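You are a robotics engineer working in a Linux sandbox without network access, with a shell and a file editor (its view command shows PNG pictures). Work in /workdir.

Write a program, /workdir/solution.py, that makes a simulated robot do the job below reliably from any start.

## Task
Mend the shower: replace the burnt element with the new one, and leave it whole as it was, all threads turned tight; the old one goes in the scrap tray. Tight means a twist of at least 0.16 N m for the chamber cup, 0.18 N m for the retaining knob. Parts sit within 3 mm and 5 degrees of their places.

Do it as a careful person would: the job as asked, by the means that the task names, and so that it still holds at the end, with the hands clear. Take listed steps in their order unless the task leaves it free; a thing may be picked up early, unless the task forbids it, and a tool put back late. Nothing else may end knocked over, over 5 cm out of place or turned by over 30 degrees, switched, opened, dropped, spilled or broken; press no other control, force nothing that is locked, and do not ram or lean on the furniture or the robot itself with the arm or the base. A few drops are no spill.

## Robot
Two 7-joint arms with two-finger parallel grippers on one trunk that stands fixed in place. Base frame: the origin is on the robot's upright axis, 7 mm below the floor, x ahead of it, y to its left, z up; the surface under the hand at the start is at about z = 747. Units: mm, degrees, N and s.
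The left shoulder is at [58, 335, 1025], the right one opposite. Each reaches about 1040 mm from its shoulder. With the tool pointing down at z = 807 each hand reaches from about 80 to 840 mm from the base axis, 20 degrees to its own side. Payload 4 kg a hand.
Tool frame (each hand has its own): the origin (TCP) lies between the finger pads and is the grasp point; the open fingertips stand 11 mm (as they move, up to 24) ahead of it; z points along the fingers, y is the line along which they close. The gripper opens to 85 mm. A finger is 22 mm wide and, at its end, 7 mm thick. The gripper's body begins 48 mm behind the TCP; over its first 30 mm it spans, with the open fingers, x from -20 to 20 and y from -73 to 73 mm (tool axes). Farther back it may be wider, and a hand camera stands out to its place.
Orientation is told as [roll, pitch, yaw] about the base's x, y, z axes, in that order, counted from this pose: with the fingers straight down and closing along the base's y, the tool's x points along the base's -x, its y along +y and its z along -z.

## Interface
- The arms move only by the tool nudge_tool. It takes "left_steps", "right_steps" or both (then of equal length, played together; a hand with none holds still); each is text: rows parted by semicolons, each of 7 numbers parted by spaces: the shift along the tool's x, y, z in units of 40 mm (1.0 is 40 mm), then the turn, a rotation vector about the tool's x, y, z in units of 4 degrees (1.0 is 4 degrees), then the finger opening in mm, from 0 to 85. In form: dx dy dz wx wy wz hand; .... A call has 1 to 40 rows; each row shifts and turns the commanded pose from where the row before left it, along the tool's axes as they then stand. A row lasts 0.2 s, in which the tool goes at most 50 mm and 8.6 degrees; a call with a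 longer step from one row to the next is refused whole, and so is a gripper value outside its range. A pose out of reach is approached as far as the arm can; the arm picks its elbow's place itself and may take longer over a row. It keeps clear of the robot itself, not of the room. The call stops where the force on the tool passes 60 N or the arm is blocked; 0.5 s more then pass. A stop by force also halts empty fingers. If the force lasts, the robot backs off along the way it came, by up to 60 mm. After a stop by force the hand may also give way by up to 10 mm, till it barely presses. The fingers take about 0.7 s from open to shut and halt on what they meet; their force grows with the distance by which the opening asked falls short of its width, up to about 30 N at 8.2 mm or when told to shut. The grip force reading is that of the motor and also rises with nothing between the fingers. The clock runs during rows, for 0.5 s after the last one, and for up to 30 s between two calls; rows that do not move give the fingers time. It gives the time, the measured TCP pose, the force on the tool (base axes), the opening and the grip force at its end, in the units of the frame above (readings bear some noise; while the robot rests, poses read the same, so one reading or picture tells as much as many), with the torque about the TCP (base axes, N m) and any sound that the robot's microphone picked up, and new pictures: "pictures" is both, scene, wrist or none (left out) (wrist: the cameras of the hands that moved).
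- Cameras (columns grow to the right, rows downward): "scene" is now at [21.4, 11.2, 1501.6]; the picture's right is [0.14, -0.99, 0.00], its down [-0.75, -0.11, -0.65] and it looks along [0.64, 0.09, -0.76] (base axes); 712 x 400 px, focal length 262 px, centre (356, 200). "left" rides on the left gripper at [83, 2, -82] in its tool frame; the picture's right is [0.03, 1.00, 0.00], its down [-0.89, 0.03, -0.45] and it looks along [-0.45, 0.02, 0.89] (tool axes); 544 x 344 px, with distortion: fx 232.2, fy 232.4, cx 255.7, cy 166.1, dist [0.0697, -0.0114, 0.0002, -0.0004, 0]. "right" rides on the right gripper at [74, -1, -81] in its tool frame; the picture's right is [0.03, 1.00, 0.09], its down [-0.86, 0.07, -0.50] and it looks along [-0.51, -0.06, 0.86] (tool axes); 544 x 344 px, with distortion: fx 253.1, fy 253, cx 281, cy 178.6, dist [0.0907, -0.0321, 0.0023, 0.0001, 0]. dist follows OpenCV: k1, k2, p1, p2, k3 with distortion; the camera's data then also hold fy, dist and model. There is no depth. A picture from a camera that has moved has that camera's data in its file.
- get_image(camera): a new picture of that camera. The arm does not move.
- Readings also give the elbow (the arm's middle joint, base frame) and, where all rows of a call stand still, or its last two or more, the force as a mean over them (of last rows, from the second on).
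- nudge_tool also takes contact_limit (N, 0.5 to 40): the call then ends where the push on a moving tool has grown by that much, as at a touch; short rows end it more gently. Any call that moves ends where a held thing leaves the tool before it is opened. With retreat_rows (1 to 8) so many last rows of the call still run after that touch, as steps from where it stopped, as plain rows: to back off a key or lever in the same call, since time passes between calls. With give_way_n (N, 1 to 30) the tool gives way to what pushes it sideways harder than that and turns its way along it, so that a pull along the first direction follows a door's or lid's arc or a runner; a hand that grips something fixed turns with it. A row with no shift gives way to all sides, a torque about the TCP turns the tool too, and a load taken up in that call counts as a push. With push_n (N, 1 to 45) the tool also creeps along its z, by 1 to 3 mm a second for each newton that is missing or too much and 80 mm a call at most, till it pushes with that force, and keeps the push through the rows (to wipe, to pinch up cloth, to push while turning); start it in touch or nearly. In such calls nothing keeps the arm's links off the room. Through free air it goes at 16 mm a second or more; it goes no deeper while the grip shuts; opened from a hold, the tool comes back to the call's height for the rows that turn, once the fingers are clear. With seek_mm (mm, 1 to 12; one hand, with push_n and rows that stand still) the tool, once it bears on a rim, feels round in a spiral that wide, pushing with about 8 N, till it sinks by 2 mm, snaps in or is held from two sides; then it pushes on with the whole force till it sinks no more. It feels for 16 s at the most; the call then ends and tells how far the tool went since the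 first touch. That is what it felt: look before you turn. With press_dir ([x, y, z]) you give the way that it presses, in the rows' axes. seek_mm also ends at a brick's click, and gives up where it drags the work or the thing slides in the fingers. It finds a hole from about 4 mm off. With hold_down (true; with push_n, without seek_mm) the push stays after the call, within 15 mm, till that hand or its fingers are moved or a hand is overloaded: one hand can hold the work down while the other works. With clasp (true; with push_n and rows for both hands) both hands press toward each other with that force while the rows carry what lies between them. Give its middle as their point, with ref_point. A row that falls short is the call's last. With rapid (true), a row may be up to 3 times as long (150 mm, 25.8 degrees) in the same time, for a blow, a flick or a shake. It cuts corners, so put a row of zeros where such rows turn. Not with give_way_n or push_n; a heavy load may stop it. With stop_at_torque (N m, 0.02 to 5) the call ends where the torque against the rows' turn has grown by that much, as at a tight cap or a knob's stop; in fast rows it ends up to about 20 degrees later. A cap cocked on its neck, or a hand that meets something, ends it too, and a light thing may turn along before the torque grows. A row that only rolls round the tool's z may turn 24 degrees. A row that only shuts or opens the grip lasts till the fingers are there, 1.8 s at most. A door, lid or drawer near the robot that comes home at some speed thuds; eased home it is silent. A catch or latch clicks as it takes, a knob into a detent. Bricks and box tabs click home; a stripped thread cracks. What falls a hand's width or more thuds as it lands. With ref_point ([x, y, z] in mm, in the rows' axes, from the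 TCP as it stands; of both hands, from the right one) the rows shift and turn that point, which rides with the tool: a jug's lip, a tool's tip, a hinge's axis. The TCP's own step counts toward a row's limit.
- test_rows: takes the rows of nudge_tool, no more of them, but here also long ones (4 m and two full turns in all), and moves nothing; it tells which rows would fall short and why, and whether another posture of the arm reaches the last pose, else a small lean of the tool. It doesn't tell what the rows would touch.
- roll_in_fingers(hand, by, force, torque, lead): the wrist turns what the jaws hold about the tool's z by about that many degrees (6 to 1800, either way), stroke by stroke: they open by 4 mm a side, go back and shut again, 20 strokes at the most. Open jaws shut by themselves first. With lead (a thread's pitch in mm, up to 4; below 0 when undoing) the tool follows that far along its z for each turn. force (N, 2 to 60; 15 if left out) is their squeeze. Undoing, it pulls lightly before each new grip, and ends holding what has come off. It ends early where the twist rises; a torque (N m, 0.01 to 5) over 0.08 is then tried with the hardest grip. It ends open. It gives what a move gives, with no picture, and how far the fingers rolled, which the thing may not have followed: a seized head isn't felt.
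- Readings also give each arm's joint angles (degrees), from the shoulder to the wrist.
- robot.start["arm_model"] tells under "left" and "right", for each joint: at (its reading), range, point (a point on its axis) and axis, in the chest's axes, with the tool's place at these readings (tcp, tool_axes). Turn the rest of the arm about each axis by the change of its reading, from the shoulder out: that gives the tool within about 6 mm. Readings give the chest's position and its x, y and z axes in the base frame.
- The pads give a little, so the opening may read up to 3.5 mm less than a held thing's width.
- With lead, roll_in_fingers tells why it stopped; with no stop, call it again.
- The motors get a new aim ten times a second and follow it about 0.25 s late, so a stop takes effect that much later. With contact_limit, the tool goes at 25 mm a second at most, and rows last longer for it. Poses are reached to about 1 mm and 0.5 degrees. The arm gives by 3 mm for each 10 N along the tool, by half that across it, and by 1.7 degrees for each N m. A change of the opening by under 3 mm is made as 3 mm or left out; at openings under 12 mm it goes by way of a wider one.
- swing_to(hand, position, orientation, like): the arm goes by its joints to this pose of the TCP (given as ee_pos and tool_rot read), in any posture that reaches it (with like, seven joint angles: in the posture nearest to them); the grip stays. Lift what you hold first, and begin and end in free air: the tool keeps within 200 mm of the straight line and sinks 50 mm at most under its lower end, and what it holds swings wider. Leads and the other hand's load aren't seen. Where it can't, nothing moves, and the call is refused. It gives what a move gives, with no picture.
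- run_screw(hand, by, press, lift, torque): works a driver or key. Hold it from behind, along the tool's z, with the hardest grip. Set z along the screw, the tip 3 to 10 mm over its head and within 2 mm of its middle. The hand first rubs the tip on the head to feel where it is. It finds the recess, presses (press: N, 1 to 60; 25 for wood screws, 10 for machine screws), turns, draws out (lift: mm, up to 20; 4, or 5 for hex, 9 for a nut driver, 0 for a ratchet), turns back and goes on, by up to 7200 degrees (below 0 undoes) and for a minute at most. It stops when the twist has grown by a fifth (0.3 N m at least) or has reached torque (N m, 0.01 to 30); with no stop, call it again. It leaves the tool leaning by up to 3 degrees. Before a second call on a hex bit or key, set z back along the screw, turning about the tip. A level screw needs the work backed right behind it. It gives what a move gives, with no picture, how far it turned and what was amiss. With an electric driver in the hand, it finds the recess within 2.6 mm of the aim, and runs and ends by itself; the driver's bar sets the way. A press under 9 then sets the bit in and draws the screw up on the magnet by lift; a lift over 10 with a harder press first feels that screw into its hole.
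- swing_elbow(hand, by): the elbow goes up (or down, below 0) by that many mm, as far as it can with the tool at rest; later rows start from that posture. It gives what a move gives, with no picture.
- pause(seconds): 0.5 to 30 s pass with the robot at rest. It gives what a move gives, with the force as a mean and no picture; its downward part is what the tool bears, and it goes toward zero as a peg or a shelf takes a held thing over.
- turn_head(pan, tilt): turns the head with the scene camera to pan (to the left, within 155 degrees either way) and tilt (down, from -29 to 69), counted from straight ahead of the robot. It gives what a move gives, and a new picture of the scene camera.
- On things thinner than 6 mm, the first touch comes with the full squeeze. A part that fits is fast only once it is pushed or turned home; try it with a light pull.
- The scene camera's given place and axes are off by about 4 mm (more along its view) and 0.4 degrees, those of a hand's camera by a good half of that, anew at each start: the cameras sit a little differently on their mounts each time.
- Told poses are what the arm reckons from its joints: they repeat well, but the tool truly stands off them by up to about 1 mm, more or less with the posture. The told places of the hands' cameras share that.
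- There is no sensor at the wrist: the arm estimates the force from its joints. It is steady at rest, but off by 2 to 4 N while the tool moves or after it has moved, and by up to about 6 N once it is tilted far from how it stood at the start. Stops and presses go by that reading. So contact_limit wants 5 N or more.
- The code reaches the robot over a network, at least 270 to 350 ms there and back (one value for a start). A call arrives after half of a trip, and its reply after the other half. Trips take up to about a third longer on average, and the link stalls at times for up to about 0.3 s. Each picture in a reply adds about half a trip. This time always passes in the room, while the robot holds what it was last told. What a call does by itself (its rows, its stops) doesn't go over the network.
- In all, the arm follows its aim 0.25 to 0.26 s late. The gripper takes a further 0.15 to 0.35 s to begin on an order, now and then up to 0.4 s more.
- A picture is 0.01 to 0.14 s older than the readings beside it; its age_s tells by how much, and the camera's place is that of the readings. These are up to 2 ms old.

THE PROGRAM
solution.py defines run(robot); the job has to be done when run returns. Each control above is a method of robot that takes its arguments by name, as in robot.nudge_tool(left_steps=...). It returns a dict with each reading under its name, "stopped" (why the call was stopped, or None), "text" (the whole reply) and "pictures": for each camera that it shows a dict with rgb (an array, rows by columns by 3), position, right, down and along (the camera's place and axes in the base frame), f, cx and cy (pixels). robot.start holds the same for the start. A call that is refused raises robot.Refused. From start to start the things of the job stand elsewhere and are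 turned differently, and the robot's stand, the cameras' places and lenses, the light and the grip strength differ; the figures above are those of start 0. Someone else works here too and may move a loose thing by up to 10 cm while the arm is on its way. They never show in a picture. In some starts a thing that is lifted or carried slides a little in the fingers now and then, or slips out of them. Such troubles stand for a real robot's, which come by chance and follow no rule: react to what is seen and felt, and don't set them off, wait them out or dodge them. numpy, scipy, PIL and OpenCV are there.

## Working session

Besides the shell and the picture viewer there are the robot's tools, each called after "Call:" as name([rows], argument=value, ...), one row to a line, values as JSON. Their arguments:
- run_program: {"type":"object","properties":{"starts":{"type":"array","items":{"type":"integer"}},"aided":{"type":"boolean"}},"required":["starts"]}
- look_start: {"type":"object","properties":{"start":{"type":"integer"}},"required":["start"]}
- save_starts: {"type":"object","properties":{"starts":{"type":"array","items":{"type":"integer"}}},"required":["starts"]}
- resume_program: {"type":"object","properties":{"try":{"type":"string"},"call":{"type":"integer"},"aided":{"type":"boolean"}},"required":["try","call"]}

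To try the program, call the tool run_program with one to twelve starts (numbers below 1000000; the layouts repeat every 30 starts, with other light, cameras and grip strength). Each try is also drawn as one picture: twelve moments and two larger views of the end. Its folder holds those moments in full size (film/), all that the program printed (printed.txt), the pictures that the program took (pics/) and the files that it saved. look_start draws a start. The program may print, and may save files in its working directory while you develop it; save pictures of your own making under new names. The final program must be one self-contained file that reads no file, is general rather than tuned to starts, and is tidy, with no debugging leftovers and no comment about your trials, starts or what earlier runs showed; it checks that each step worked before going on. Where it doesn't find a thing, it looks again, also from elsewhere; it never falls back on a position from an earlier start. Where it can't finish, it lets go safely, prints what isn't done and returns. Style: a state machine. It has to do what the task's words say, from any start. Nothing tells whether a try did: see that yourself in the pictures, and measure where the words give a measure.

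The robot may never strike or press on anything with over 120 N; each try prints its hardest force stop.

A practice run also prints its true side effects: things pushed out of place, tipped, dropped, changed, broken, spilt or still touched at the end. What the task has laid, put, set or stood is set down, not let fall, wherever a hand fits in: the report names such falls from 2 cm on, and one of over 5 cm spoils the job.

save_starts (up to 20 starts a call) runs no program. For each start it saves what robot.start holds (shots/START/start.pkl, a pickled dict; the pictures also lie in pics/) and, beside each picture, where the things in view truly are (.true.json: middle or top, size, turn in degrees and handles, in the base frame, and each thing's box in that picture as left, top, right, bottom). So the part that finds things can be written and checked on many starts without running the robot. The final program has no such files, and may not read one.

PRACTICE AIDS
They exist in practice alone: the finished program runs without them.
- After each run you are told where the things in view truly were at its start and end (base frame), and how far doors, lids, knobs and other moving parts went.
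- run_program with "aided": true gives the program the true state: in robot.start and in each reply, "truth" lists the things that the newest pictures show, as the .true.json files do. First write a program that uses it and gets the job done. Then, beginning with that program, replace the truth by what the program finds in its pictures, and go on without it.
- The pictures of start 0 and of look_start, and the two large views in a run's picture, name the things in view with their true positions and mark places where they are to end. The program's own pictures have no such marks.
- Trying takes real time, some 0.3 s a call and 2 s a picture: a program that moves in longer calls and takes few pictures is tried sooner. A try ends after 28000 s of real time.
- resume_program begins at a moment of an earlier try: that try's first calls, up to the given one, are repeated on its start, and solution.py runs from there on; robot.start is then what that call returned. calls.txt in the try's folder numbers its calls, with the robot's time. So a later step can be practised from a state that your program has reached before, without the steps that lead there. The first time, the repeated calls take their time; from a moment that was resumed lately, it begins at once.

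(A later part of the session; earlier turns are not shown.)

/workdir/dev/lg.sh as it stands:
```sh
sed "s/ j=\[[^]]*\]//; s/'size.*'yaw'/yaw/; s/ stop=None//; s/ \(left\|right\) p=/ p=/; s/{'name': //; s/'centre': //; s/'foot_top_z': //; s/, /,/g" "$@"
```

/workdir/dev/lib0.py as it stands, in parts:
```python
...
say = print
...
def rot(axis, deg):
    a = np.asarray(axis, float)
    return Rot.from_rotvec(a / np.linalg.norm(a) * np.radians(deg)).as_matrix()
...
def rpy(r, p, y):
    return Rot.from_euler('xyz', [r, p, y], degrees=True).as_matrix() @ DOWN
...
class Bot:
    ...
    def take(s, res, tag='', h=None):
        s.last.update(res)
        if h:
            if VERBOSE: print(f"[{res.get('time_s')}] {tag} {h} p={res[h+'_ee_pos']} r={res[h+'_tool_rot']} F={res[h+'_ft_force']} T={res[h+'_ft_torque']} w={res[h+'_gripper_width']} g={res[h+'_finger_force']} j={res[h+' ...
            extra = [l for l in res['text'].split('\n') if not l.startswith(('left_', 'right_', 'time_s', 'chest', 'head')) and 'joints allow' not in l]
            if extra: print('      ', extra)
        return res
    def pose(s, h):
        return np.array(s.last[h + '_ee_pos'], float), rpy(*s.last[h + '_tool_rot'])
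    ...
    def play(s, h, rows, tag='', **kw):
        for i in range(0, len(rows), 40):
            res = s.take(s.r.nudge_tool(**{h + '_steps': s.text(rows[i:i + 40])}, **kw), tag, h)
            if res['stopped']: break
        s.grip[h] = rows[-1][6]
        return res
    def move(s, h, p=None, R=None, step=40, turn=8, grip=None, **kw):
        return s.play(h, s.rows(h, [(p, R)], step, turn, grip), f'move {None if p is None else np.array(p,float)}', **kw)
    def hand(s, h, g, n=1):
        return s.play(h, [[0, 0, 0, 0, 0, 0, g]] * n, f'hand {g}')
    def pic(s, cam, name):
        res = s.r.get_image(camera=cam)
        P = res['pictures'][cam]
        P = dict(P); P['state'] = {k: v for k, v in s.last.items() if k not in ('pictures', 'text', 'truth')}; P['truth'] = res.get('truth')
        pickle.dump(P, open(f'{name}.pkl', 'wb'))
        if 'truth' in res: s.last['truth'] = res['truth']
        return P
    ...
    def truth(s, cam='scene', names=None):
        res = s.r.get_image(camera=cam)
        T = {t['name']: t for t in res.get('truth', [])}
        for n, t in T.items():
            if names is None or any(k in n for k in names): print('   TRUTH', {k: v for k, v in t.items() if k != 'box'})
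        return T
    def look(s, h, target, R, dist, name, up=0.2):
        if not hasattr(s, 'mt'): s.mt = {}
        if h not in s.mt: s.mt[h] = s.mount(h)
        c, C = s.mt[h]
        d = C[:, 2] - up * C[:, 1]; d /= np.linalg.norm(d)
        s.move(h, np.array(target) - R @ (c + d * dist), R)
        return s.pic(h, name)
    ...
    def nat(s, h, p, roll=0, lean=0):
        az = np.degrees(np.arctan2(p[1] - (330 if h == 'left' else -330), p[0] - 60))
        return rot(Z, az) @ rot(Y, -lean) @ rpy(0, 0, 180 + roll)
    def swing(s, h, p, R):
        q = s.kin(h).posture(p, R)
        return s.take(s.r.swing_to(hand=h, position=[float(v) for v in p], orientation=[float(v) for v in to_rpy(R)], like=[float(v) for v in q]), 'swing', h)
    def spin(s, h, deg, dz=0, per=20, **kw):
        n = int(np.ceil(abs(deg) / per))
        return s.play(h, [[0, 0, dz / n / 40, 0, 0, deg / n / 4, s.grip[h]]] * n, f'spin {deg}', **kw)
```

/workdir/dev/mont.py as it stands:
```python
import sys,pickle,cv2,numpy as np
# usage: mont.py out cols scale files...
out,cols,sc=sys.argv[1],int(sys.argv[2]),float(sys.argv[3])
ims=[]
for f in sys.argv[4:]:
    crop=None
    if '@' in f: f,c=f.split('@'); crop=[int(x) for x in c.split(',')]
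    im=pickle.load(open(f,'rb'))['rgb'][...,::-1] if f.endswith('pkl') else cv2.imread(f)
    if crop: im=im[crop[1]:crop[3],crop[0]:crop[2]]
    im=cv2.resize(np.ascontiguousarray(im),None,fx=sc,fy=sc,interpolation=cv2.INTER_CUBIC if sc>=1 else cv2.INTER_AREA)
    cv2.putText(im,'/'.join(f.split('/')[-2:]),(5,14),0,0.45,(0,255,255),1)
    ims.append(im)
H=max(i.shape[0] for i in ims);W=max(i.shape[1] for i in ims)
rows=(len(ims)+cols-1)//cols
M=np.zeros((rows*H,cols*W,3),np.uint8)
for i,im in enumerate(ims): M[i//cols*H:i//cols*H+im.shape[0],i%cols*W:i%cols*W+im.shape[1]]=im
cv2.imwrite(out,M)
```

```bash
cd /workdir && R=$(ls -d runs/* | tail -1); echo $R; dev/lg.sh $R/log.txt | grep -v "hand [568]\|spin [0-9]\|^       \[" | cut -c1-150; python3 dev/mont.py pics/m.png 4 0.9 $R/{k_up,k_down,p0,p1,p2,p_down,c0,c1,c2,c_down,b0}.pkl
```

```text
runs/009_start4
[163.4] hand 0 p=[649.0,-61.2,896.2] r=[-0.1,-0.3,174.5] F=[0.8,3.4,-1.1] T=[-0.45,0.07,0.03] w=31.3 g=32.1
[166.7] spin -180 p=[648.2,-61.1,896.2] r=[-0.2,0.2,-5.2] F=[-3.3,0.6,-3.8] T=[-0.23,0.36,0.02] w=31.3 g=32.3
[168.6] pull p=[648.3,-61.1,896.2] r=[-0.4,0.4,-4.8] F=[-1.0,1.4,-1.8] T=[-0.21,0.49,-0.06] w=31.3 g=31.8 stop=stopped in row 6 (right hand): the forc
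   TRUTH 'retaining knob',[649.0,-61.0,885.0],yaw: 85.0,'tilt': 0,[871.0,899.0]}
[170.3] move [649.  -61.  896.2] p=[648.3,-61.1,896.2] r=[-0.4,0.5,-4.7] F=[-4.2,0.5,-2.0] T=[-0.25,0.7,-0.01] w=31.3 g=31.9
[177.3] hand 0 p=[649.3,-61.3,895.9] r=[0.2,-0.3,174.5] F=[1.4,2.7,-0.5] T=[-0.49,0.1,-0.06] w=31.3 g=31.9
[180.6] spin -180 p=[648.5,-60.9,898.2] r=[-0.1,0.4,-4.8] F=[-3.0,-0.1,-2.9] T=[-0.19,0.41,-0.09] w=31.3 g=31.6
[183.3] pull p=[648.8,-61.2,905.1] r=[-0.1,0.5,-4.8] F=[-2.6,0.1,-5.2] T=[-0.34,0.6,-0.05] w=31.3 g=31.8
   TRUTH 'retaining knob',[650.0,-61.0,895.0],yaw: -93.0,'tilt': 1,[881.0,909.0]}
[185.2] move [649. -61. 930.] p=[650.6,-60.6,931.4] r=[-0.1,0.3,-5.3] F=[2.2,2.1,-4.1] T=[-0.36,0.15,-0.07] w=31.3 g=31.9
[188.4] move [ 450. -200.  930.] p=[448.8,-199.6,929.6] r=[0.2,0.0,-71.8] F=[1.4,1.3,-2.8] T=[-0.12,0.26,-0.06] w=31.3 g=32.3
[190.1] move [ 450. -200.  773.] p=[449.1,-200.0,772.6] r=[0.0,0.0,-71.6] F=[0.4,1.2,-1.2] T=[-0.18,0.06,0.09] w=31.3 g=31.4
[192.6] move [ 450. -200.  753.] p=[449.7,-199.6,761.2] r=[-0.1,0.0,-71.7] F=[0.9,2.3,1.2] T=[-0.27,0.08,0.06] w=31.3 g=32.0 stop=stopped in row 8 (ri
[195.4] move [ 450. -200.  800.] p=[450.8,-200.3,800.6] r=[0.1,0.0,-71.7] F=[0.5,0.7,-3.6] T=[-0.26,0.13,0.01] w=85.3 g=0.1
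[197.5] move [ 450. -200.  930.] p=[449.7,-200.9,930.1] r=[0.1,0.0,-71.7] F=[2.1,0.3,-2.4] T=[-0.04,0.26,0.0] w=85.3 g=0.1
[201.2] move [649. -61. 920.] p=[649.4,-61.1,919.7] r=[0.0,-0.1,-155.2] F=[1.5,1.0,-2.4] T=[-0.35,0.24,0.14] w=85.3 g=0.0
   TRUTH 'spray plate',[649.0,-61.0,845.0],yaw: -89.0,'tilt': 0,[825.0,864.0]}
   TRUTH 'chamber cup',[649.0,-61.0,848.0],yaw: -89.0,'tilt': 0,[810.0,887.0]}
   TRUTH 'retaining knob',[451.0,-199.0,751.0],yaw: -160.0,'tilt': 0,[737.0,764.0]}
[204.9] move [649. -61. 864.] p=[649.5,-60.3,864.2] r=[0.0,-0.1,-155.2] F=[0.7,1.8,-0.5] T=[-0.3,0.08,0.11] w=85.3 g=0.0
[207.1] hand 0 p=[649.5,-60.2,864.3] r=[0.0,-0.1,-155.2] F=[0.5,1.6,1.8] T=[-0.29,0.08,0.11] w=55.2 g=31.4
[209.9] move [649. -61. 935.] p=[648.6,-61.2,934.8] r=[0.0,-0.1,-155.2] F=[2.2,1.6,-3.6] T=[-0.15,0.24,0.0] w=55.2 g=31.9
[212.6] move [430. -60. 935.] p=[429.8,-59.3,934.6] r=[0.1,0.0,-144.2] F=[2.2,2.9,-1.6] T=[-0.49,0.39,-0.11] w=55.2 g=31.6
[214.2] move [430. -60. 788.] p=[430.0,-59.2,787.8] r=[0.2,0.1,-144.3] F=[2.2,0.3,-2.0] T=[-0.06,0.27,-0.01] w=55.2 g=32.0
[216.8] move [430. -60. 763.] p=[430.1,-59.6,776.1] r=[0.1,0.0,-144.3] F=[0.0,3.9,-0.8] T=[-0.53,0.09,0.19] w=55.2 g=31.7 stop=stopped in row 9 (right
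[220.3] move [430. -60. 820.] p=[429.0,-60.5,819.7] r=[0.1,0.0,-144.2] F=[2.8,1.8,-1.5] T=[-0.19,0.29,0.02] w=85.3 g=0.0
[223.2] move [430. -60. 935.] p=[431.7,-59.6,934.6] r=[0.1,0.0,-144.2] F=[1.8,2.9,-2.5] T=[-0.47,0.29,-0.03] w=85.3 g=0.1
[225.9] move [649. -61. 920.] p=[648.5,-61.0,920.1] r=[-0.1,-0.1,-155.2] F=[2.9,0.4,-0.4] T=[-0.07,0.4,-0.06] w=85.3 g=0.0
   TRUTH 'spray plate',[429.0,-60.0,756.0],yaw: -78.0,'tilt': 0,[737.0,776.0]}
   TRUTH 'chamber cup',[649.0,-61.0,848.0],yaw: -89.0,'tilt': 0,[810.0,887.0]}
   TRUTH 'retaining knob',[451.0,-199.0,751.0],yaw: -160.0,'tilt': 0,[737.0,764.0]}
[232.0] move [649. -61. 858.] p=[648.8,-61.0,857.7] r=[0.2,-0.1,54.7] F=[0.8,1.4,-0.7] T=[-0.32,-0.02,-0.04] w=85.3 g=0.0
[234.4] hand 0 p=[648.9,-61.3,858.6] r=[0.1,-0.1,54.7] F=[1.0,1.5,-0.9] T=[-0.35,0.03,-0.08] w=48.3 g=30.5
[241.2] spin -280 p=[648.4,-61.4,860.2] r=[0.0,0.1,-25.2] F=[-1.2,2.5,-3.9] T=[-0.54,0.0,-0.11] w=48.3 g=30.2
   TRUTH 'chamber cup',[649.0,-61.0,850.0],yaw: -169.0,'tilt': 0,[812.0,889.0]}
[243.6] pull p=[648.4,-61.4,860.2] r=[0.0,0.1,-25.4] F=[-0.5,2.6,-4.9] T=[-0.55,0.08,-0.03] w=48.3 g=30.7 stop=stopped in row 5 (right hand): the forc
[244.7] move [649.  -61.  860.2] p=[648.5,-61.4,860.2] r=[0.0,0.1,-25.4] F=[-1.8,2.2,-2.8] T=[-0.55,0.05,-0.05] w=48.3 g=30.6
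[253.7] hand 0 p=[649.5,-60.4,860.6] r=[0.2,-0.1,54.8] F=[2.6,3.3,-2.4] T=[0.03,0.25,0.07] w=47.2 g=31.6
[256.2] spin -90 p=[648.4,-60.8,861.1] r=[0.2,-0.2,145.1] F=[-0.9,1.0,-1.4] T=[-0.03,0.35,0.01] w=47.2 g=31.5
   TRUTH 'chamber cup',[649.0,-61.0,851.0],yaw: -79.0,'tilt': 0,[813.0,890.0]}
[258.7] pull p=[648.4,-60.8,861.1] r=[0.1,-0.2,145.2] F=[-1.1,0.9,-3.3] T=[-0.03,0.32,0.09] w=47.2 g=31.4 stop=stopped in row 6 (right hand): the forc
[259.7] move [649.  -61.  861.1] p=[648.5,-60.8,861.1] r=[0.1,-0.2,144.8] F=[-3.8,0.3,-2.1] T=[0.07,0.14,0.14] w=47.2 g=31.5
[266.6] hand 0 p=[649.7,-60.1,861.6] r=[0.3,-0.1,54.9] F=[-1.2,2.0,-1.8] T=[-0.18,0.01,0.01] w=47.2 g=31.5
[269.1] spin -90 p=[648.0,-60.5,862.3] r=[0.2,-0.2,144.7] F=[-3.1,4.1,-1.1] T=[-0.57,0.44,-0.18] w=47.2 g=31.5
   TRUTH 'chamber cup',[649.0,-61.0,852.0],yaw: 10.0,'tilt': 0,[813.0,891.0]}
[271.6] pull p=[648.1,-60.5,862.3] r=[0.3,-0.3,144.7] F=[-2.4,3.3,-2.2] T=[-0.47,0.19,-0.17] w=47.2 g=32.0 stop=stopped in row 6 (right hand): the for
[272.6] move [649.  -61.  862.3] p=[648.2,-60.5,862.3] r=[0.3,-0.3,144.8] F=[-7.8,3.4,-0.2] T=[-0.51,0.11,-0.1] w=47.2 g=32.0
[278.8] hand 0 p=[649.5,-60.6,862.9] r=[0.4,0.1,54.6] F=[-3.5,0.2,-1.0] T=[-0.02,0.18,-0.03] w=47.2 g=31.2
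[281.4] spin -90 p=[648.5,-60.7,863.5] r=[0.3,-0.3,144.6] F=[-6.2,2.4,0.5] T=[-0.59,-0.04,-0.02] w=47.2 g=31.8
   TRUTH 'chamber cup',[650.0,-61.0,853.0],yaw: 100.0,'tilt': 0,[814.0,891.0]}
[284.0] pull p=[648.5,-60.7,863.5] r=[0.3,-0.4,144.6] F=[-1.7,1.9,-0.8] T=[-0.38,0.04,0.03] w=47.2 g=31.1 stop=stopped in row 7 (right hand): the forc
[285.0] move [649.  -61.  863.5] p=[648.5,-60.7,863.5] r=[0.3,-0.4,144.6] F=[-5.2,2.5,0.4] T=[-0.42,0.17,0.07] w=47.2 g=31.7
[291.3] hand 0 p=[649.8,-60.6,864.1] r=[0.4,-0.2,55.0] F=[-1.1,2.7,-0.2] T=[-0.11,0.42,0.05] w=47.2 g=32.0
[293.9] spin -90 p=[648.3,-60.7,864.6] r=[0.3,-0.2,144.8] F=[-2.5,2.4,-1.2] T=[-0.48,0.4,-0.12] w=47.2 g=31.5
   TRUTH 'chamber cup',[650.0,-61.0,853.0],yaw: -170.0,'tilt': 0,[815.0,892.0]}
[296.5] pull p=[648.4,-60.7,864.6] r=[0.3,-0.3,144.7] F=[2.1,1.3,-3.0] T=[-0.13,0.28,-0.09] w=47.2 g=31.7 stop=stopped in row 7 (right hand): the forc
[297.5] move [649.  -61.  864.6] p=[648.4,-60.7,864.6] r=[0.3,-0.3,144.7] F=[2.1,1.0,-2.7] T=[-0.09,0.27,-0.1] w=47.2 g=31.6
[303.2] hand 0 p=[649.4,-60.9,864.8] r=[0.2,0.2,54.6] F=[0.7,1.6,-2.1] T=[-0.25,0.1,0.1] w=47.2 g=31.4
[305.8] spin -90 p=[649.0,-61.2,865.6] r=[0.2,0.0,145.0] F=[1.0,0.2,-3.3] T=[-0.15,0.15,-0.04] w=47.2 g=31.0
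   TRUTH 'chamber cup',[650.0,-61.0,854.0],yaw: -80.0,'tilt': 0,[816.0,893.0]}
[308.0] pull p=[649.0,-61.2,865.6] r=[0.2,0.0,144.9] F=[0.6,0.3,-4.3] T=[-0.16,0.16,0.01] w=47.2 g=31.1 stop=stopped in row 5 (right hand): the force 
[309.0] move [649.  -61.  865.6] p=[649.0,-61.2,865.6] r=[0.2,0.0,144.9] F=[1.0,0.4,-3.2] T=[-0.14,0.16,0.01] w=47.2 g=31.6
[315.1] hand 0 p=[649.4,-61.1,865.7] r=[0.3,0.1,54.7] F=[-1.7,1.0,-2.3] T=[-0.08,-0.43,-0.07] w=47.2 g=31.4
[317.7] spin -90 p=[649.5,-60.8,866.9] r=[0.4,-0.3,145.1] F=[0.6,-0.3,-3.3] T=[0.04,0.05,-0.12] w=47.2 g=31.8
   TRUTH 'chamber cup',[650.0,-61.0,856.0],yaw: 10.0,'tilt': 0,[817.0,894.0]}
[321.5] pull p=[649.0,-60.3,875.1] r=[0.4,-0.3,144.9] F=[2.0,1.3,-3.3] T=[-0.26,0.29,-0.09] w=47.2 g=31.7
[323.3] move [649. -61. 925.] p=[648.4,-61.9,925.0] r=[0.4,-0.3,144.9] F=[1.7,2.7,-0.5] T=[-0.46,0.27,0.0] w=47.2 g=31.4
[326.9] move [ 450. -300.  925.] p=[450.7,-298.6,924.3] r=[-0.3,0.0,-175.7] F=[3.0,1.3,-1.5] T=[-0.22,0.47,0.1] w=47.2 g=31.1
[328.7] move [ 450. -300.  798.] p=[449.2,-300.2,797.3] r=[-0.2,0.1,-175.7] F=[2.1,-0.4,-0.8] T=[-0.04,0.3,-0.01] w=47.2 g=32.0
[331.1] move [ 450. -300.  763.] p=[450.1,-299.9,786.9] r=[-0.2,0.1,-175.8] F=[2.0,2.8,1.0] T=[-0.52,0.21,-0.04] w=47.2 g=32.1 stop=stopped in row 8 (
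[334.6] move [ 450. -300.  840.] p=[449.6,-299.5,840.0] r=[-0.3,0.2,-175.7] F=[2.3,1.2,-2.6] T=[-0.2,0.4,-0.06] w=85.3 g=0.1
[336.4] move [ 450. -300.  925.] p=[450.9,-300.4,925.2] r=[-0.3,0.2,-175.8] F=[1.5,2.8,-2.7] T=[-0.45,0.11,-0.08] w=85.3 g=0.0
[339.0] move [649. -61. 900.] p=[648.4,-60.6,897.7] r=[0.0,-0.2,-155.4] F=[0.5,2.0,-1.7] T=[-0.22,0.03,0.1] w=85.3 g=0.1
   TRUTH 'spray plate',[429.0,-60.0,756.0],yaw: -78.0,'tilt': 0,[737.0,776.0]}
   TRUTH 'chamber cup',[451.0,-300.0,775.0],yaw: 50.0,'tilt': 0,[737.0,814.0]}
   TRUTH 'retaining knob',[451.0,-199.0,751.0],yaw: -160.0,'tilt': 0,[737.0,764.0]}
   TRUTH 'burnt element',[650.0,-61.0,832.0],yaw: -94.0,'tilt': 0,[810.0,854.0]}
   TRUTH 'clamped shower body',[670.0,-63.0,787.0],yaw: -94.0,'tilt': 0,[749.0,825.0]}
```

View /workdir/pics/m.png

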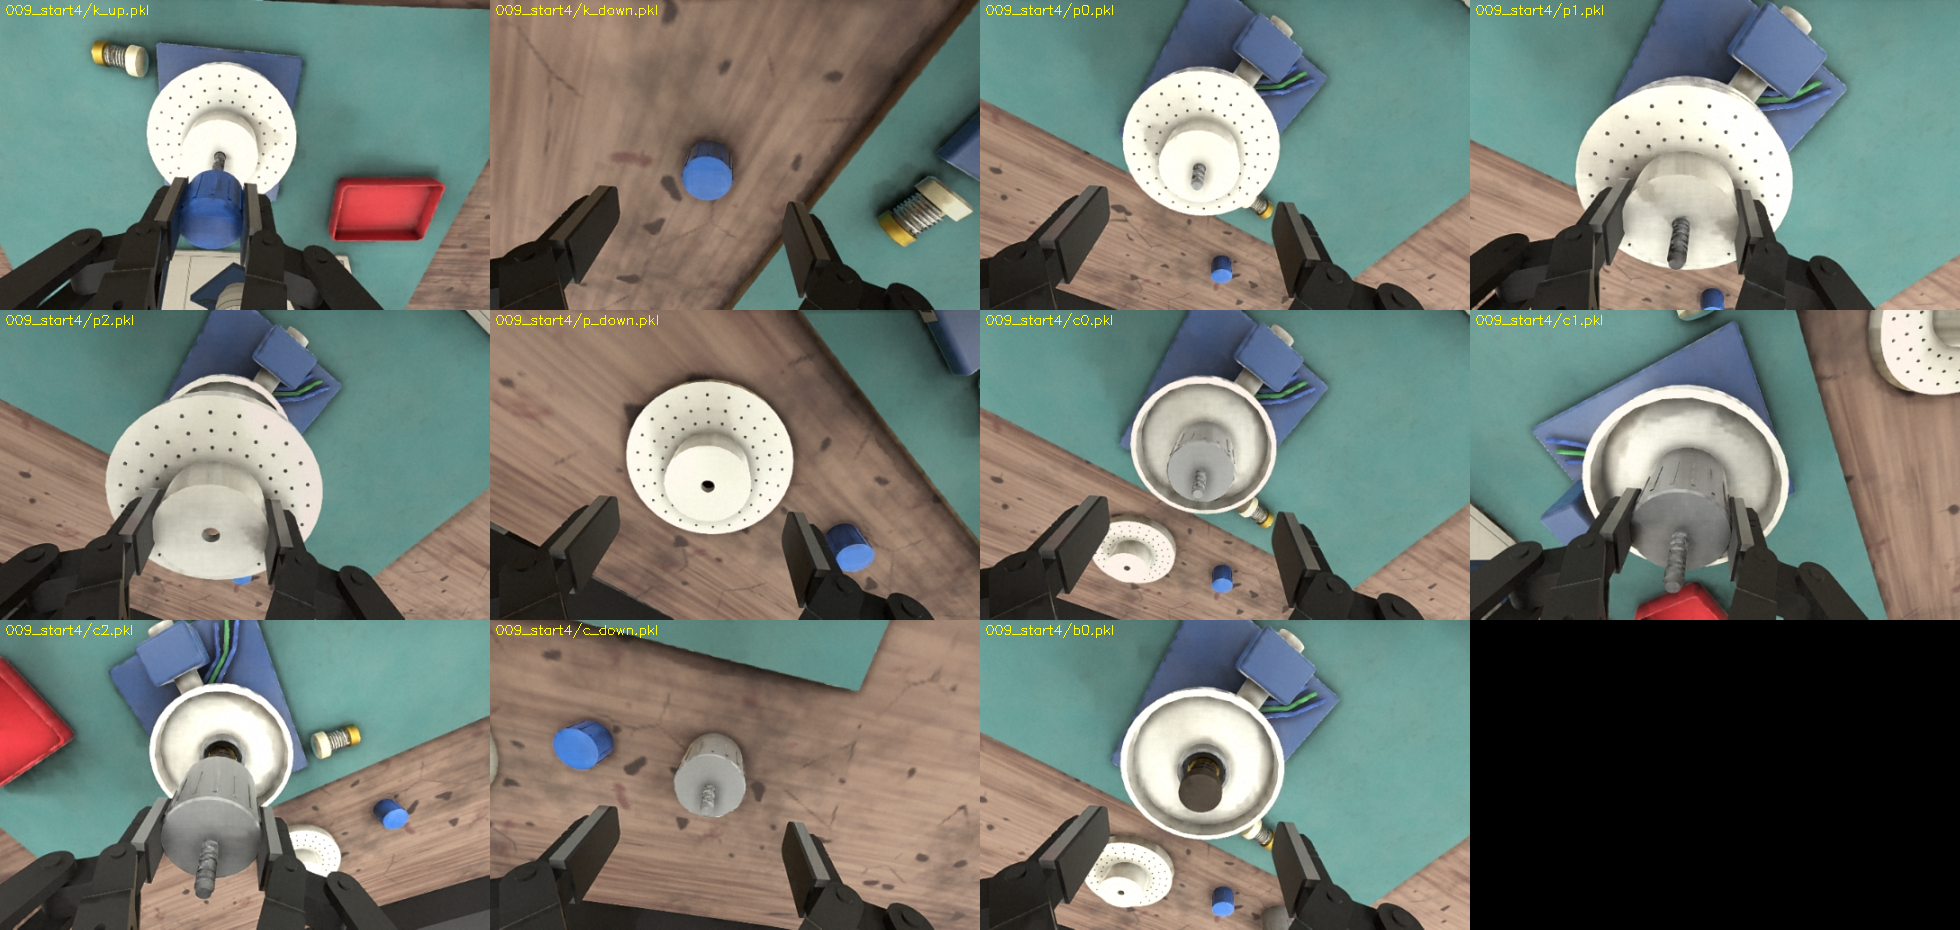

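```bash
cd /workdir && tail -3 runs/009_start4/calls.txt; cat > dev/e7.py <<'E'

def run(robot):
    b = Bot(robot)
    h = 'right'; x, y = 649.3, -61; p = np.array([x, y, 900.]); mat = 749; table = 738
    def tr(*n): return b.truth('scene', n)
    b.move(h, [x, y, 852], step=10, grip=50)
    b.hand(h, 0); b.pic(h, 'b1')
    for i in range(12):
        b.play(h, [[0, 0, -1 / 40, 0, 0, 0, 0]] + [[0]*7]*2, 'pull')
    tr('burnt', 'body')
    b.move(h, [x, y, 880], step=10); b.pic(h, 'b2')
    b.move(h, [x-50, y-20, 880], step=10); b.pic(h, 'b3')
    b.move(h, [x-30, y-15, 880], b.nat(h,p,0,15), step=10); b.pic(h, 'b4')
    b.move(h, [x, y, 880], b.nat(h,p), step=10)
    tr('burnt', 'body')
    b.move(h, [x, y, 868], step=10)
    for i in range(20):
        b.play(h, [[0, 0, 1 / 40, 0, 0, 0, 0]] + [[0]*7]*2, 'push')
    tr('burnt', 'body')
E
cat dev/lib0.py dev/kin.py dev/e7.py > solution.py
```

```text
159 339.0 s nudge_tool
160 339.3 s get_image
161 339.7 s get_image
```

Call:
resume_program(try="009_start4", call=161, aided=true)

```text
start 4: the program ran to its end; ended at 402 s after 46 calls; force stops 0; side effects: shower burnt is still touched; picture: runs/010_start4/film.png
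truly, at the start (base frame, mm): spray plate middle [649.0, -61.0, 845.0], turned -94.0 degrees; new element middle [593.0, -166.0, 762.0], turned -102.0 degrees; retaining knob middle [649.0, -61.0, 878.0], turned -94.0 degrees; scrap tray top [775.0, 147.0, 753.0], turned 91.0 degrees; clamped shower body middle [669.0, -63.0, 787.0], turned -94.0 degrees
truly, at the end (base frame, mm): spray plate middle [429.0, -60.0, 756.0], turned -78.0 degrees; new element middle [590.0, -165.0, 762.0], turned -176.0 degrees; chamber cup middle [451.0, -300.0, 775.0], turned 50.0 degrees; retaining knob middle [451.0, -199.0, 751.0], turned -160.0 degrees; burnt element middle [649.0, -61.0, 833.0], turned -94.0 degrees; scrap tray top [775.0, 147.0, 753.0], turned 91.0 degrees; clamped shower body middle [670.0, -63.0, 787.0], turned -94.0 degrees; shower work board middle [795.0, -69.0, 743.0], turned -92.0 degrees; scrap tray middle [775.0, 147.0, 760.0], turned 91.0 degrees; shower leaflet middle [954.0, -74.0, 872.0], turned -92.0 degrees
```

```bash
cd /workdir && R=$(ls -d runs/* | tail -1); echo $R; dev/lg.sh $R/log.txt | sed 's/ r=[^ ]*//; s/ T=[^ ]*//' | cut -c1-150; python3 dev/mont.py pics/m.png 4 2 $R/b{1,2,3,4}.pkl@150,60,390,320
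```

```text
runs/010_start4
[341.7] move [649.3 -61.  852. ] p=[649.9,-60.7,851.4] F=[1.9,0.5,-0.2] w=50.4 g=0.1
[343.8] hand 0 p=[650.0,-60.9,852.0] F=[2.0,0.4,0.0] w=27.9 g=31.8
[346.4] pull p=[650.0,-60.9,852.0] F=[2.5,0.7,-2.3] w=27.9 g=32.1
[348.6] pull p=[650.4,-60.7,853.6] F=[1.9,1.7,-0.3] w=27.9 g=31.8
       ['heard: pop']
[350.0] pull p=[650.3,-60.5,854.7] F=[1.9,1.6,-1.6] w=27.9 g=31.9
[351.4] pull p=[649.6,-60.9,855.4] F=[1.8,2.7,-1.3] w=27.9 g=31.9
[352.8] pull p=[649.7,-60.8,856.5] F=[0.7,1.9,-2.0] w=27.9 g=31.5
[354.2] pull p=[649.8,-60.8,857.6] F=[0.9,2.0,-2.6] w=27.9 g=31.9
[355.6] pull p=[649.8,-60.9,858.5] F=[0.6,2.0,-2.8] w=27.9 g=31.6
[357.1] pull p=[649.8,-60.5,859.4] F=[1.1,2.2,-2.1] w=27.9 g=32.1
[358.5] pull p=[649.9,-60.6,860.3] F=[1.7,1.6,-2.6] w=27.9 g=31.9
[359.9] pull p=[649.8,-60.7,861.4] F=[0.9,2.4,-3.2] w=27.9 g=32.1
[361.3] pull p=[649.7,-60.5,862.4] F=[1.0,2.4,-2.5] w=27.9 g=31.6
[362.7] pull p=[649.9,-60.4,863.0] F=[1.5,1.4,-2.0] w=27.9 g=31.3
   TRUTH 'burnt element',[649.0,-61.0,843.0],yaw: -94.0,'tilt': 1,[820.0,866.0]}
   TRUTH 'clamped shower body',[670.0,-63.0,787.0],yaw: -94.0,'tilt': 0,[749.0,825.0]}
[364.4] move [649.3 -61.  880. ] p=[649.1,-61.3,880.7] F=[2.5,0.8,-1.9] w=27.9 g=32.0
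[366.9] move [599.3 -81.  880. ] p=[599.2,-80.7,880.4] F=[1.9,0.5,-1.1] w=27.9 g=31.4
[369.0] move [619.3 -76.  880. ] p=[619.1,-76.5,879.8] F=[1.4,1.2,-2.1] w=27.9 g=31.5
[371.1] move [649.3 -61.  880. ] p=[649.9,-60.8,880.2] F=[1.2,0.9,-2.3] w=27.9 g=32.0
   TRUTH 'burnt element',[649.0,-61.0,860.0],yaw: -94.0,'tilt': 1,[837.0,883.0]}
   TRUTH 'clamped shower body',[670.0,-63.0,787.0],yaw: -94.0,'tilt': 0,[749.0,825.0]}
[372.8] move [649.3 -61.  868. ] p=[649.1,-60.7,867.8] F=[3.2,2.5,-2.4] w=27.9 g=31.6
[374.2] push p=[649.1,-61.2,866.7] F=[2.9,1.2,-2.5] w=27.9 g=31.9
[375.6] push p=[649.1,-61.0,865.6] F=[2.8,1.6,-1.8] w=27.9 g=31.9
[377.1] push p=[649.2,-61.1,864.6] F=[2.3,1.5,-0.9] w=27.9 g=31.5
[378.5] push p=[649.1,-61.1,863.4] F=[2.2,1.8,-0.9] w=27.9 g=32.0
[379.9] push p=[649.1,-61.0,862.3] F=[2.4,1.9,-1.4] w=27.9 g=31.8
[381.3] push p=[649.1,-61.3,861.5] F=[2.6,1.8,-1.2] w=27.9 g=32.2
[382.7] push p=[649.2,-61.3,861.6] F=[2.6,1.9,-1.2] w=27.9 g=32.2
[384.1] push p=[649.0,-61.1,860.3] F=[2.4,1.6,-1.5] w=27.9 g=32.1
[385.5] push p=[649.0,-61.2,859.2] F=[2.4,1.9,-1.4] w=27.9 g=31.9
[386.9] push p=[649.4,-61.2,858.8] F=[2.8,2.1,0.3] w=27.9 g=31.5
[388.3] push p=[649.3,-61.2,858.8] F=[3.4,2.0,2.2] w=27.9 g=31.0
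[389.7] push p=[649.4,-61.0,855.7] F=[1.3,-0.8,-1.5] w=27.9 g=31.4
[391.1] push p=[649.5,-61.2,854.8] F=[2.0,-1.1,-2.0] w=27.9 g=32.1
[392.5] push p=[649.7,-61.1,853.7] F=[1.7,-1.0,-1.9] w=27.9 g=31.9
[393.9] push p=[649.2,-61.0,853.3] F=[1.9,-0.2,-0.8] w=27.9 g=31.6
[395.4] push p=[649.3,-60.9,853.3] F=[0.8,-0.4,1.0] w=27.9 g=31.9
[396.8] push p=[649.4,-60.9,853.2] F=[0.3,-0.7,2.4] w=27.9 g=31.9
[398.2] push p=[649.5,-60.7,853.2] F=[0.0,-0.8,3.8] w=27.9 g=32.1
[399.6] push p=[649.8,-60.8,853.2] F=[-0.2,-0.9,5.1] w=27.9 g=31.5
[401.1] push p=[649.6,-60.8,853.1] F=[0.5,-0.9,6.1] w=27.9 g=32.2
   TRUTH 'burnt element',[649.0,-61.0,833.0],yaw: -94.0,'tilt': 1,[810.0,856.0]}
   TRUTH 'clamped shower body',[670.0,-63.0,787.0],yaw: -94.0,'tilt': 0,[749.0,825.0]}
```

View /workdir/pics/m.png

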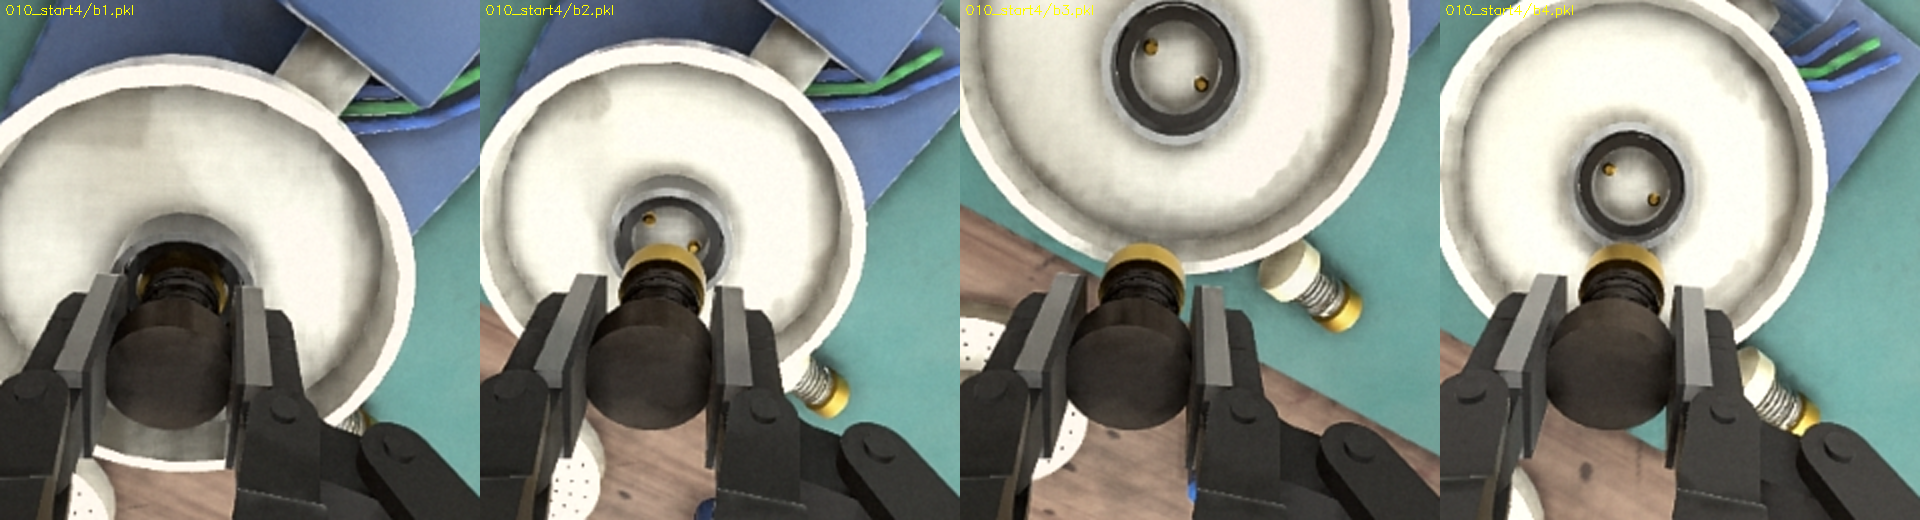

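```bash
cd /workdir && cat > dev/e8.py <<'E'

def run(robot):
    b = Bot(robot)
    h = 'right'; x, y = 649.6, -61.2; p = np.array([x, y, 900.]); mat = 749; table = 738
    def tr(*n): return b.truth('scene', n)
    b.move(h, [x, y, 852], step=10, grip=50)
    b.hand(h, 0)
    for roll in (0, 90, 40):
        b.move(h, b.pose(h)[0] + [0, 0, 14], step=3)
        b.move(h, [x, y, 866], b.nat(h, p, roll))
        b.move(h, [x, y, 851], step=3)
        for i in range(5):
            b.play(h, [[0, 0, 3 / 40, 0, 0, 0, 0]] + [[0]*7]*2, 'push')
        tr('burnt')
        b.play(h, [[0, 0, -3 / 40, 0, 0, 0, 0]] * 5, 'back')
    b.move(h, b.pose(h)[0] + [0, 0, 60], step=10)
    q = [560, 100, 950]
    b.move(h, q, b.nat(h, q, 0, 50))
    b.swing('left', [560, 300, 960], rot(Z, -100) @ rpy(0, -60, 0))
    b.look('left', [580, 120, 930], rot(Z, -100) @ rpy(0, -70, 0), 170, 'u')
E
cat dev/lib0.py dev/kin.py dev/e8.py > solution.py
```

```text
(no output)
```

Call:
resume_program(try="009_start4", call=161, aided=true)

```text
start 4: the program ran to its end; ended at 401 s after 38 calls; force stops 0; side effects: shower burnt is still touched; picture: runs/011_start4/film.png
truly, at the start (base frame, mm): spray plate middle [649.0, -61.0, 845.0], turned -94.0 degrees; new element middle [593.0, -166.0, 762.0], turned -102.0 degrees; retaining knob middle [649.0, -61.0, 878.0], turned -94.0 degrees; scrap tray top [775.0, 147.0, 753.0], turned 91.0 degrees; clamped shower body middle [669.0, -63.0, 787.0], turned -94.0 degrees
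truly, at the end (base frame, mm): spray plate middle [429.0, -60.0, 756.0], turned -78.0 degrees; new element middle [590.0, -165.0, 762.0], turned -176.0 degrees; chamber cup middle [451.0, -300.0, 775.0], turned 50.0 degrees; retaining knob middle [451.0, -199.0, 751.0], turned -160.0 degrees; burnt element middle [572.0, 110.0, 937.0], turned -69.0 degrees; scrap tray top [775.0, 147.0, 753.0], turned 91.0 degrees; clamped shower body middle [670.0, -63.0, 787.0], turned -94.0 degrees; scrap tray middle [775.0, 147.0, 760.0], turned 91.0 degrees; shower work board middle [796.0, -69.0, 743.0], turned -92.0 degrees; shower leaflet middle [954.0, -74.0, 872.0], turned -92.0 degrees
```

```bash
cd /workdir && R=$(ls -d runs/* | tail -1); echo $R; dev/lg.sh $R/log.txt | sed 's/ r=[^ ]*//; s/ T=[^ ]*//; s/ w=.*//' | cut -c1-150; python3 dev/mont.py pics/m.png 1 2 $R/u.pkl@100,0,450,260
```

```text
runs/011_start4
[341.7] move [649.6 -61.2 852. ] p=[649.8,-60.9,851.4] F=[2.0,0.2,-0.3]
[343.8] hand 0 p=[649.9,-60.9,852.0] F=[2.0,0.3,-0.2]
[345.6] move [649.9 -60.9 866. ] p=[649.7,-61.4,866.0] F=[0.7,4.0,-2.1]
       ['heard: pop']
[346.6] move [649.6 -61.2 866. ] p=[649.7,-61.3,865.6] F=[0.6,4.0,-2.2]
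[348.4] move [649.6 -61.2 851. ] p=[650.4,-60.9,853.3] F=[1.3,0.1,2.7]
[349.9] push p=[650.5,-60.7,853.2] F=[-0.1,-0.6,7.0]
[351.2] push p=[650.6,-60.7,853.2] F=[-1.3,-1.3,11.8]
[352.6] push p=[650.4,-60.7,853.1] F=[-0.6,-1.6,14.1]
[354.1] push p=[650.1,-61.0,852.1] F=[-3.9,-1.9,17.7]
       ['heard: snap']
[355.5] push p=[650.1,-61.0,852.1] F=[-4.9,-2.2,20.9]
   TRUTH 'burnt element',[650.0,-61.0,832.0],yaw: -94.0,'tilt': 0,[810.0,854.0]}
[357.8] back p=[650.2,-61.0,852.1] F=[1.2,0.9,2.0]
[359.6] move [650.2 -61.  866.1] p=[650.4,-60.7,865.3] F=[-0.3,2.3,-3.1]
       ['heard: pop']
[362.8] move [649.6 -61.2 866. ] p=[648.6,-61.8,866.1] F=[0.8,0.9,-1.7]
[364.8] move [649.6 -61.2 851. ] p=[648.6,-60.3,851.9] F=[-1.0,0.9,1.4]
       ['heard: snap']
[366.2] push p=[648.6,-60.3,851.9] F=[-2.7,1.0,5.4]
[367.6] push p=[648.7,-60.3,851.9] F=[-4.5,-0.8,9.6]
[369.0] push p=[648.7,-60.3,851.9] F=[-5.6,-0.3,13.6]
[370.4] push p=[648.7,-60.2,851.9] F=[-7.6,-2.1,17.7]
[371.9] push p=[648.7,-60.3,851.8] F=[-7.5,-1.0,20.8]
   TRUTH 'burnt element',[650.0,-61.0,832.0],yaw: -4.0,'tilt': 0,[810.0,854.0]}
[374.2] back p=[648.7,-60.3,851.8] F=[-0.8,2.1,0.1]
[376.0] move [648.7 -60.3 865.8] p=[650.6,-61.3,865.8] F=[1.0,0.8,-2.4]
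       ['heard: pop']
[378.2] move [649.6 -61.2 866. ] p=[649.5,-60.8,866.0] F=[1.7,2.6,-2.1]
[380.2] move [649.6 -61.2 851. ] p=[650.2,-60.8,853.2] F=[1.0,2.0,2.1]
[381.6] push p=[650.4,-60.8,853.0] F=[-0.5,1.4,6.4]
[383.1] push p=[650.3,-60.8,852.8] F=[0.0,1.6,9.6]
[384.5] push p=[650.5,-60.8,852.5] F=[-2.5,0.5,14.3]
[385.9] push p=[649.8,-60.3,851.6] F=[-3.3,0.8,17.1]
       ['heard: snap']
[387.3] push p=[649.8,-60.3,851.6] F=[-5.3,0.2,22.0]
   TRUTH 'burnt element',[650.0,-61.0,832.0],yaw: -54.0,'tilt': 0,[810.0,854.0]}
[389.6] back p=[649.8,-60.3,851.6] F=[1.7,3.6,1.0]
[391.6] move [649.8 -60.3 911.6] p=[650.0,-61.4,910.7] F=[2.3,1.5,-1.7]
       ['heard: pop']
[395.3] move [560. 100. 950.] p=[560.4,100.4,949.6] F=[1.7,-0.2,-0.6]
[398.6] swing p=[559.9,299.7,960.0] F=[0.3,-0.8,1.6]
[400.6] move [ 583.25  181.55 1006.96] p=[583.2,181.6,1007.7] F=[2.4,1.4,1.5]
```

View /workdir/pics/m.png

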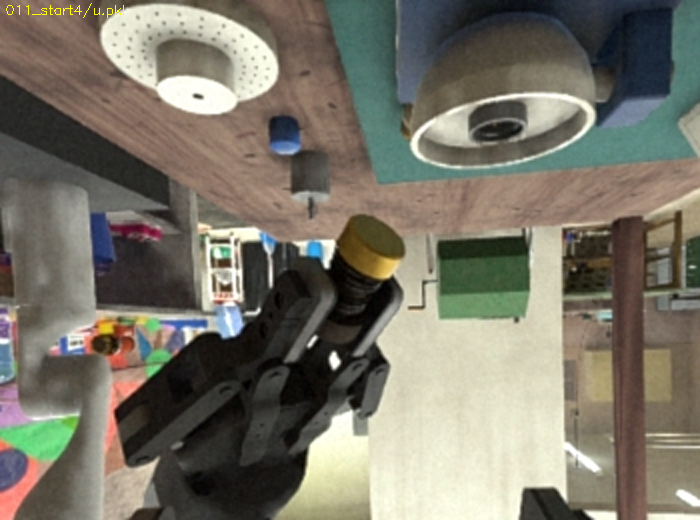

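```bash
cd /workdir && cat > dev/e9.py <<'E'

def run(robot):
    b = Bot(robot)
    h = 'right'; x, y = 649.6, -61.0; p = np.array([x, y, 900.]); mat = 749; table = 738
    def tr(*n): return b.truth('scene', n)
    def fetch(q, z, roll=0):
        q = np.array([*q, 925.]); b.move(h, q, b.nat(h, q), grip=75)
        b.move(h, [q[0], q[1], z+15]); b.move(h, [q[0], q[1], z]); b.hand(h, 0); b.move(h, q)
        b.move(h, [x, y, 930], b.nat(h, p)); b.spin(h, -150)
    def probe(name, n, d):
        out = []
        for i in range(n):
            r = b.play(h, [[0, 0, 0, 0, 0, d / 4, 0]] + [[0]*7]*3, 'tw')
            out.append(f"{r[h+'_tool_rot'][2]:.0f}:{r[h+'_ft_torque'][2]:.2f}" + (' ' + str(r['heard']) if 'heard' in r else ''))
        say(name, ' '.join(out))
    b.move(h, [x, y, 925])
    fetch([451, -300], 787)
    b.move(h, [x, y, 880], b.nat(h, p, 150), step=10)
    b.move(h, [x, y, 855], b.nat(h, p, 150), step=1, contact_limit=6); tr('cup')
    for i in range(4):
        r = b.spin(h, 300, 2.5, per=8, stop_at_torque=0.12); tr('cup')
        if r['stopped']: break
        b.hand(h, 65); b.spin(h, -300); b.move(h, [x, y, 860]); b.hand(h, 0)
    b.hand(h, 65); b.move(h, [x, y, 860], b.nat(h, p, 0));  b.spin(h, -100); b.move(h, [x, y, 860]); b.spin(h, 10); b.hand(h, 0)
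    for i in range(3):
        probe('cup', 10, 3); tr('cup', 'body')
E
cat dev/lib0.py dev/kin.py dev/e9.py > solution.py
```

```text
(no output)
```

Call:
resume_program(try="009_start4", call=161, aided=true)

```text
start 4: the program ran to its end; ended at 447 s after 58 calls; force stops 0; side effects: shower cup is still touched; picture: runs/012_start4/film.png
truly, at the start (base frame, mm): spray plate middle [649.0, -61.0, 845.0], turned -94.0 degrees; new element middle [593.0, -166.0, 762.0], turned -102.0 degrees; retaining knob middle [649.0, -61.0, 878.0], turned -94.0 degrees; scrap tray top [775.0, 147.0, 753.0], turned 91.0 degrees; clamped shower body middle [669.0, -63.0, 787.0], turned -94.0 degrees
truly, at the end (base frame, mm): spray plate middle [429.0, -60.0, 756.0], turned -78.0 degrees; new element middle [590.0, -165.0, 762.0], turned -176.0 degrees; chamber cup middle [650.0, -61.0, 854.0], turned -172.0 degrees; retaining knob middle [451.0, -199.0, 751.0], turned -160.0 degrees; scrap tray top [775.0, 147.0, 753.0], turned 91.0 degrees; clamped shower body middle [670.0, -63.0, 787.0], turned -94.0 degrees; shower work board middle [796.0, -69.0, 743.0], turned -92.0 degrees; scrap tray middle [775.0, 147.0, 760.0], turned 91.0 degrees; shower leaflet middle [954.0, -74.0, 872.0], turned -92.0 degrees
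cup -68:0.13 -71:-0.02 -74:0.00 -77:0.03 -80:-0.10 -83:-0.01 -86:-0.05 -90:-0.08 -92:0.06 -96:0.00
cup -98:0.12 -101:0.06 -104:0.01 -108:0.01 -110:0.11 -113:0.06 -116:-0.16 -119:-0.09 -122:-0.03 -125:0.06
cup -128:-0.03 -131:0.09 -134:0.02 -137:-0.14 -140:-0.07 -143:0.02 -146:-0.06 -149:0.04 -152:-0.02 -155:0.10
```

```bash
cd /workdir && R=$(ls -d runs/* | tail -1); echo $R; dev/lg.sh $R/log.txt | grep -v "\] tw " | tail -n +9| sed 's/ g=[^ ]*//' | cut -c1-190
```

```text
runs/012_start4
[357.1] move [649.6 -61.  880. ] p=[650.9,-61.3,880.5] r=[0.0,-0.2,-5.3] F=[1.5,0.7,-1.3] T=[-0.25,0.19,0.14] w=47.2
[361.1] move [649.6 -61.  855. ] p=[649.6,-61.3,871.3] r=[0.0,-0.1,-5.3] F=[0.3,2.0,-1.2] T=[-0.47,0.08,0.1] w=47.2 stop=stopped in row 16 (right hand): the force on the tool changed by as m
       ["stopped in row 16 (right hand): the force on the tool changed by as much as was asked; the commanded pose now lies on the row's line,as far along as the tool got"]
   TRUTH 'chamber cup',[652.0,-61.0,860.0],yaw: -140.0,'tilt': 0,[821.0,899.0]}
[370.0] spin 300 p=[649.1,-61.3,867.2] r=[0.0,0.4,54.4] F=[-2.6,-1.6,0.0] T=[-0.31,0.14,-0.01] w=47.2
   TRUTH 'chamber cup',[650.0,-60.0,855.0],yaw: -81.0,'tilt': 2,[816.0,895.0]}
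[371.9] hand 65 p=[650.0,-60.4,867.6] r=[-0.1,0.0,54.6] F=[1.4,-0.5,0.2] T=[0.05,0.0,0.07] w=65.5
[377.7] spin -300 p=[649.2,-61.0,867.8] r=[0.1,-0.1,-5.2] F=[2.3,2.7,-0.8] T=[-0.33,0.38,0.05] w=65.5
[378.7] move [649.6 -61.  860. ] p=[649.9,-61.3,859.6] r=[0.0,0.0,-5.4] F=[1.4,1.2,-1.0] T=[-0.28,0.13,-0.05] w=65.5
[380.8] hand 0 p=[649.8,-61.5,860.1] r=[0.0,0.0,-5.5] F=[0.9,0.6,-1.6] T=[-0.25,0.02,-0.24] w=47.2
[382.0] spin 300 p=[649.8,-61.6,860.1] r=[0.0,0.0,-8.7] F=[1.0,2.6,-2.0] T=[-0.41,0.1,-0.12] w=47.2 stop=stopped in row 2 (right hand): the torque grew by the amount asked; the commanded pos
       ['stopped in row 2 (right hand): the torque grew by the amount asked; the commanded pose is now the measured one']
   TRUTH 'chamber cup',[650.0,-61.0,854.0],yaw: -84.0,'tilt': 0,[816.0,893.0]}
[384.0] hand 65 p=[649.8,-61.5,860.1] r=[-0.1,-0.1,-8.7] F=[0.9,2.9,-2.0] T=[-0.41,0.09,-0.08] w=65.1
[388.6] move [649.6 -61.  860. ] p=[649.7,-61.7,860.3] r=[0.0,-0.1,-155.5] F=[0.4,1.1,-1.2] T=[-0.29,-0.03,-0.05] w=65.1
[391.1] spin -100 p=[650.0,-61.8,860.0] r=[0.1,0.2,-55.4] F=[2.5,0.9,-1.7] T=[-0.06,0.45,-0.16] w=65.1
[392.1] move [649.6 -61.  860. ] p=[648.9,-60.3,860.3] r=[0.1,0.2,-55.6] F=[2.2,1.1,-1.9] T=[-0.15,0.28,-0.14] w=65.1
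[393.1] spin 10 p=[649.0,-60.5,859.9] r=[0.1,0.2,-65.4] F=[2.1,2.8,-2.5] T=[-0.49,0.37,0.05] w=65.1
[395.1] hand 0 p=[648.2,-61.0,860.3] r=[-0.1,0.2,-65.5] F=[-0.4,1.7,-2.2] T=[-0.35,0.17,0.01] w=48.1
   TRUTH 'chamber cup',[650.0,-61.0,854.0],yaw: -114.0,'tilt': 0,[815.0,893.0]}
   TRUTH 'clamped shower body',[670.0,-63.0,787.0],yaw: -94.0,'tilt': 0,[749.0,825.0]}
   TRUTH 'chamber cup',[650.0,-61.0,854.0],yaw: -143.0,'tilt': 0,[815.0,892.0]}
   TRUTH 'clamped shower body',[670.0,-63.0,787.0],yaw: -94.0,'tilt': 0,[749.0,825.0]}
   TRUTH 'chamber cup',[650.0,-61.0,854.0],yaw: -172.0,'tilt': 0,[815.0,892.0]}
   TRUTH 'clamped shower body',[670.0,-63.0,787.0],yaw: -94.0,'tilt': 0,[749.0,825.0]}
```

```bash
cd /workdir && tail -1 runs/012_start4/calls.txt; cat >> dev/lib0.py <<'E'
    def probe(s, h, name, n, d, g=0):
        out = []
        for i in range(n):
            r = s.play(h, [[0, 0, 0, 0, 0, d / 4, g]] + [[0]*6+[g]]*3, 'tw')
            out.append(f"{r[h+'_tool_rot'][2]:.1f}:{r[h+'_ft_torque'][2]:.2f}" + (' ' + str(r['heard']) if 'heard' in r else ''))
        say(name, ' '.join(out))
E
cat > dev/e10.py <<'E'

def run(robot):
    b = Bot(robot)
    h = 'right'; x, y = 649.6, -61.0; p = np.array([x, y, 900.]); mat = 749; table = 738
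    def tr(*n): return b.truth('scene', n)
    b.hand(h, 65)
    b.probe(h, 'free', 20, 1, 65)
    b.spin(h, -25); b.spin(h, 5)
    b.probe(h, 'free', 20, 1, 65)
    b.take(robot.roll_in_fingers(hand=h, by=1200, force=15, torque=0.25, lead=3), 'roll', h); tr('cup', 'body')
    b.move(h, None, b.nat(h, p, 0));  b.spin(h, -100); b.move(h, [x, y, 858]); b.spin(h, 10); b.hand(h, 0)
    tr('cup', 'body')
    for i in range(6):
        b.probe(h, 'cup', 5, 4); tr('cup', 'body')
E
cat dev/lib0.py dev/kin.py dev/e10.py > solution.py
```

```text
219 446.3 s get_image
```

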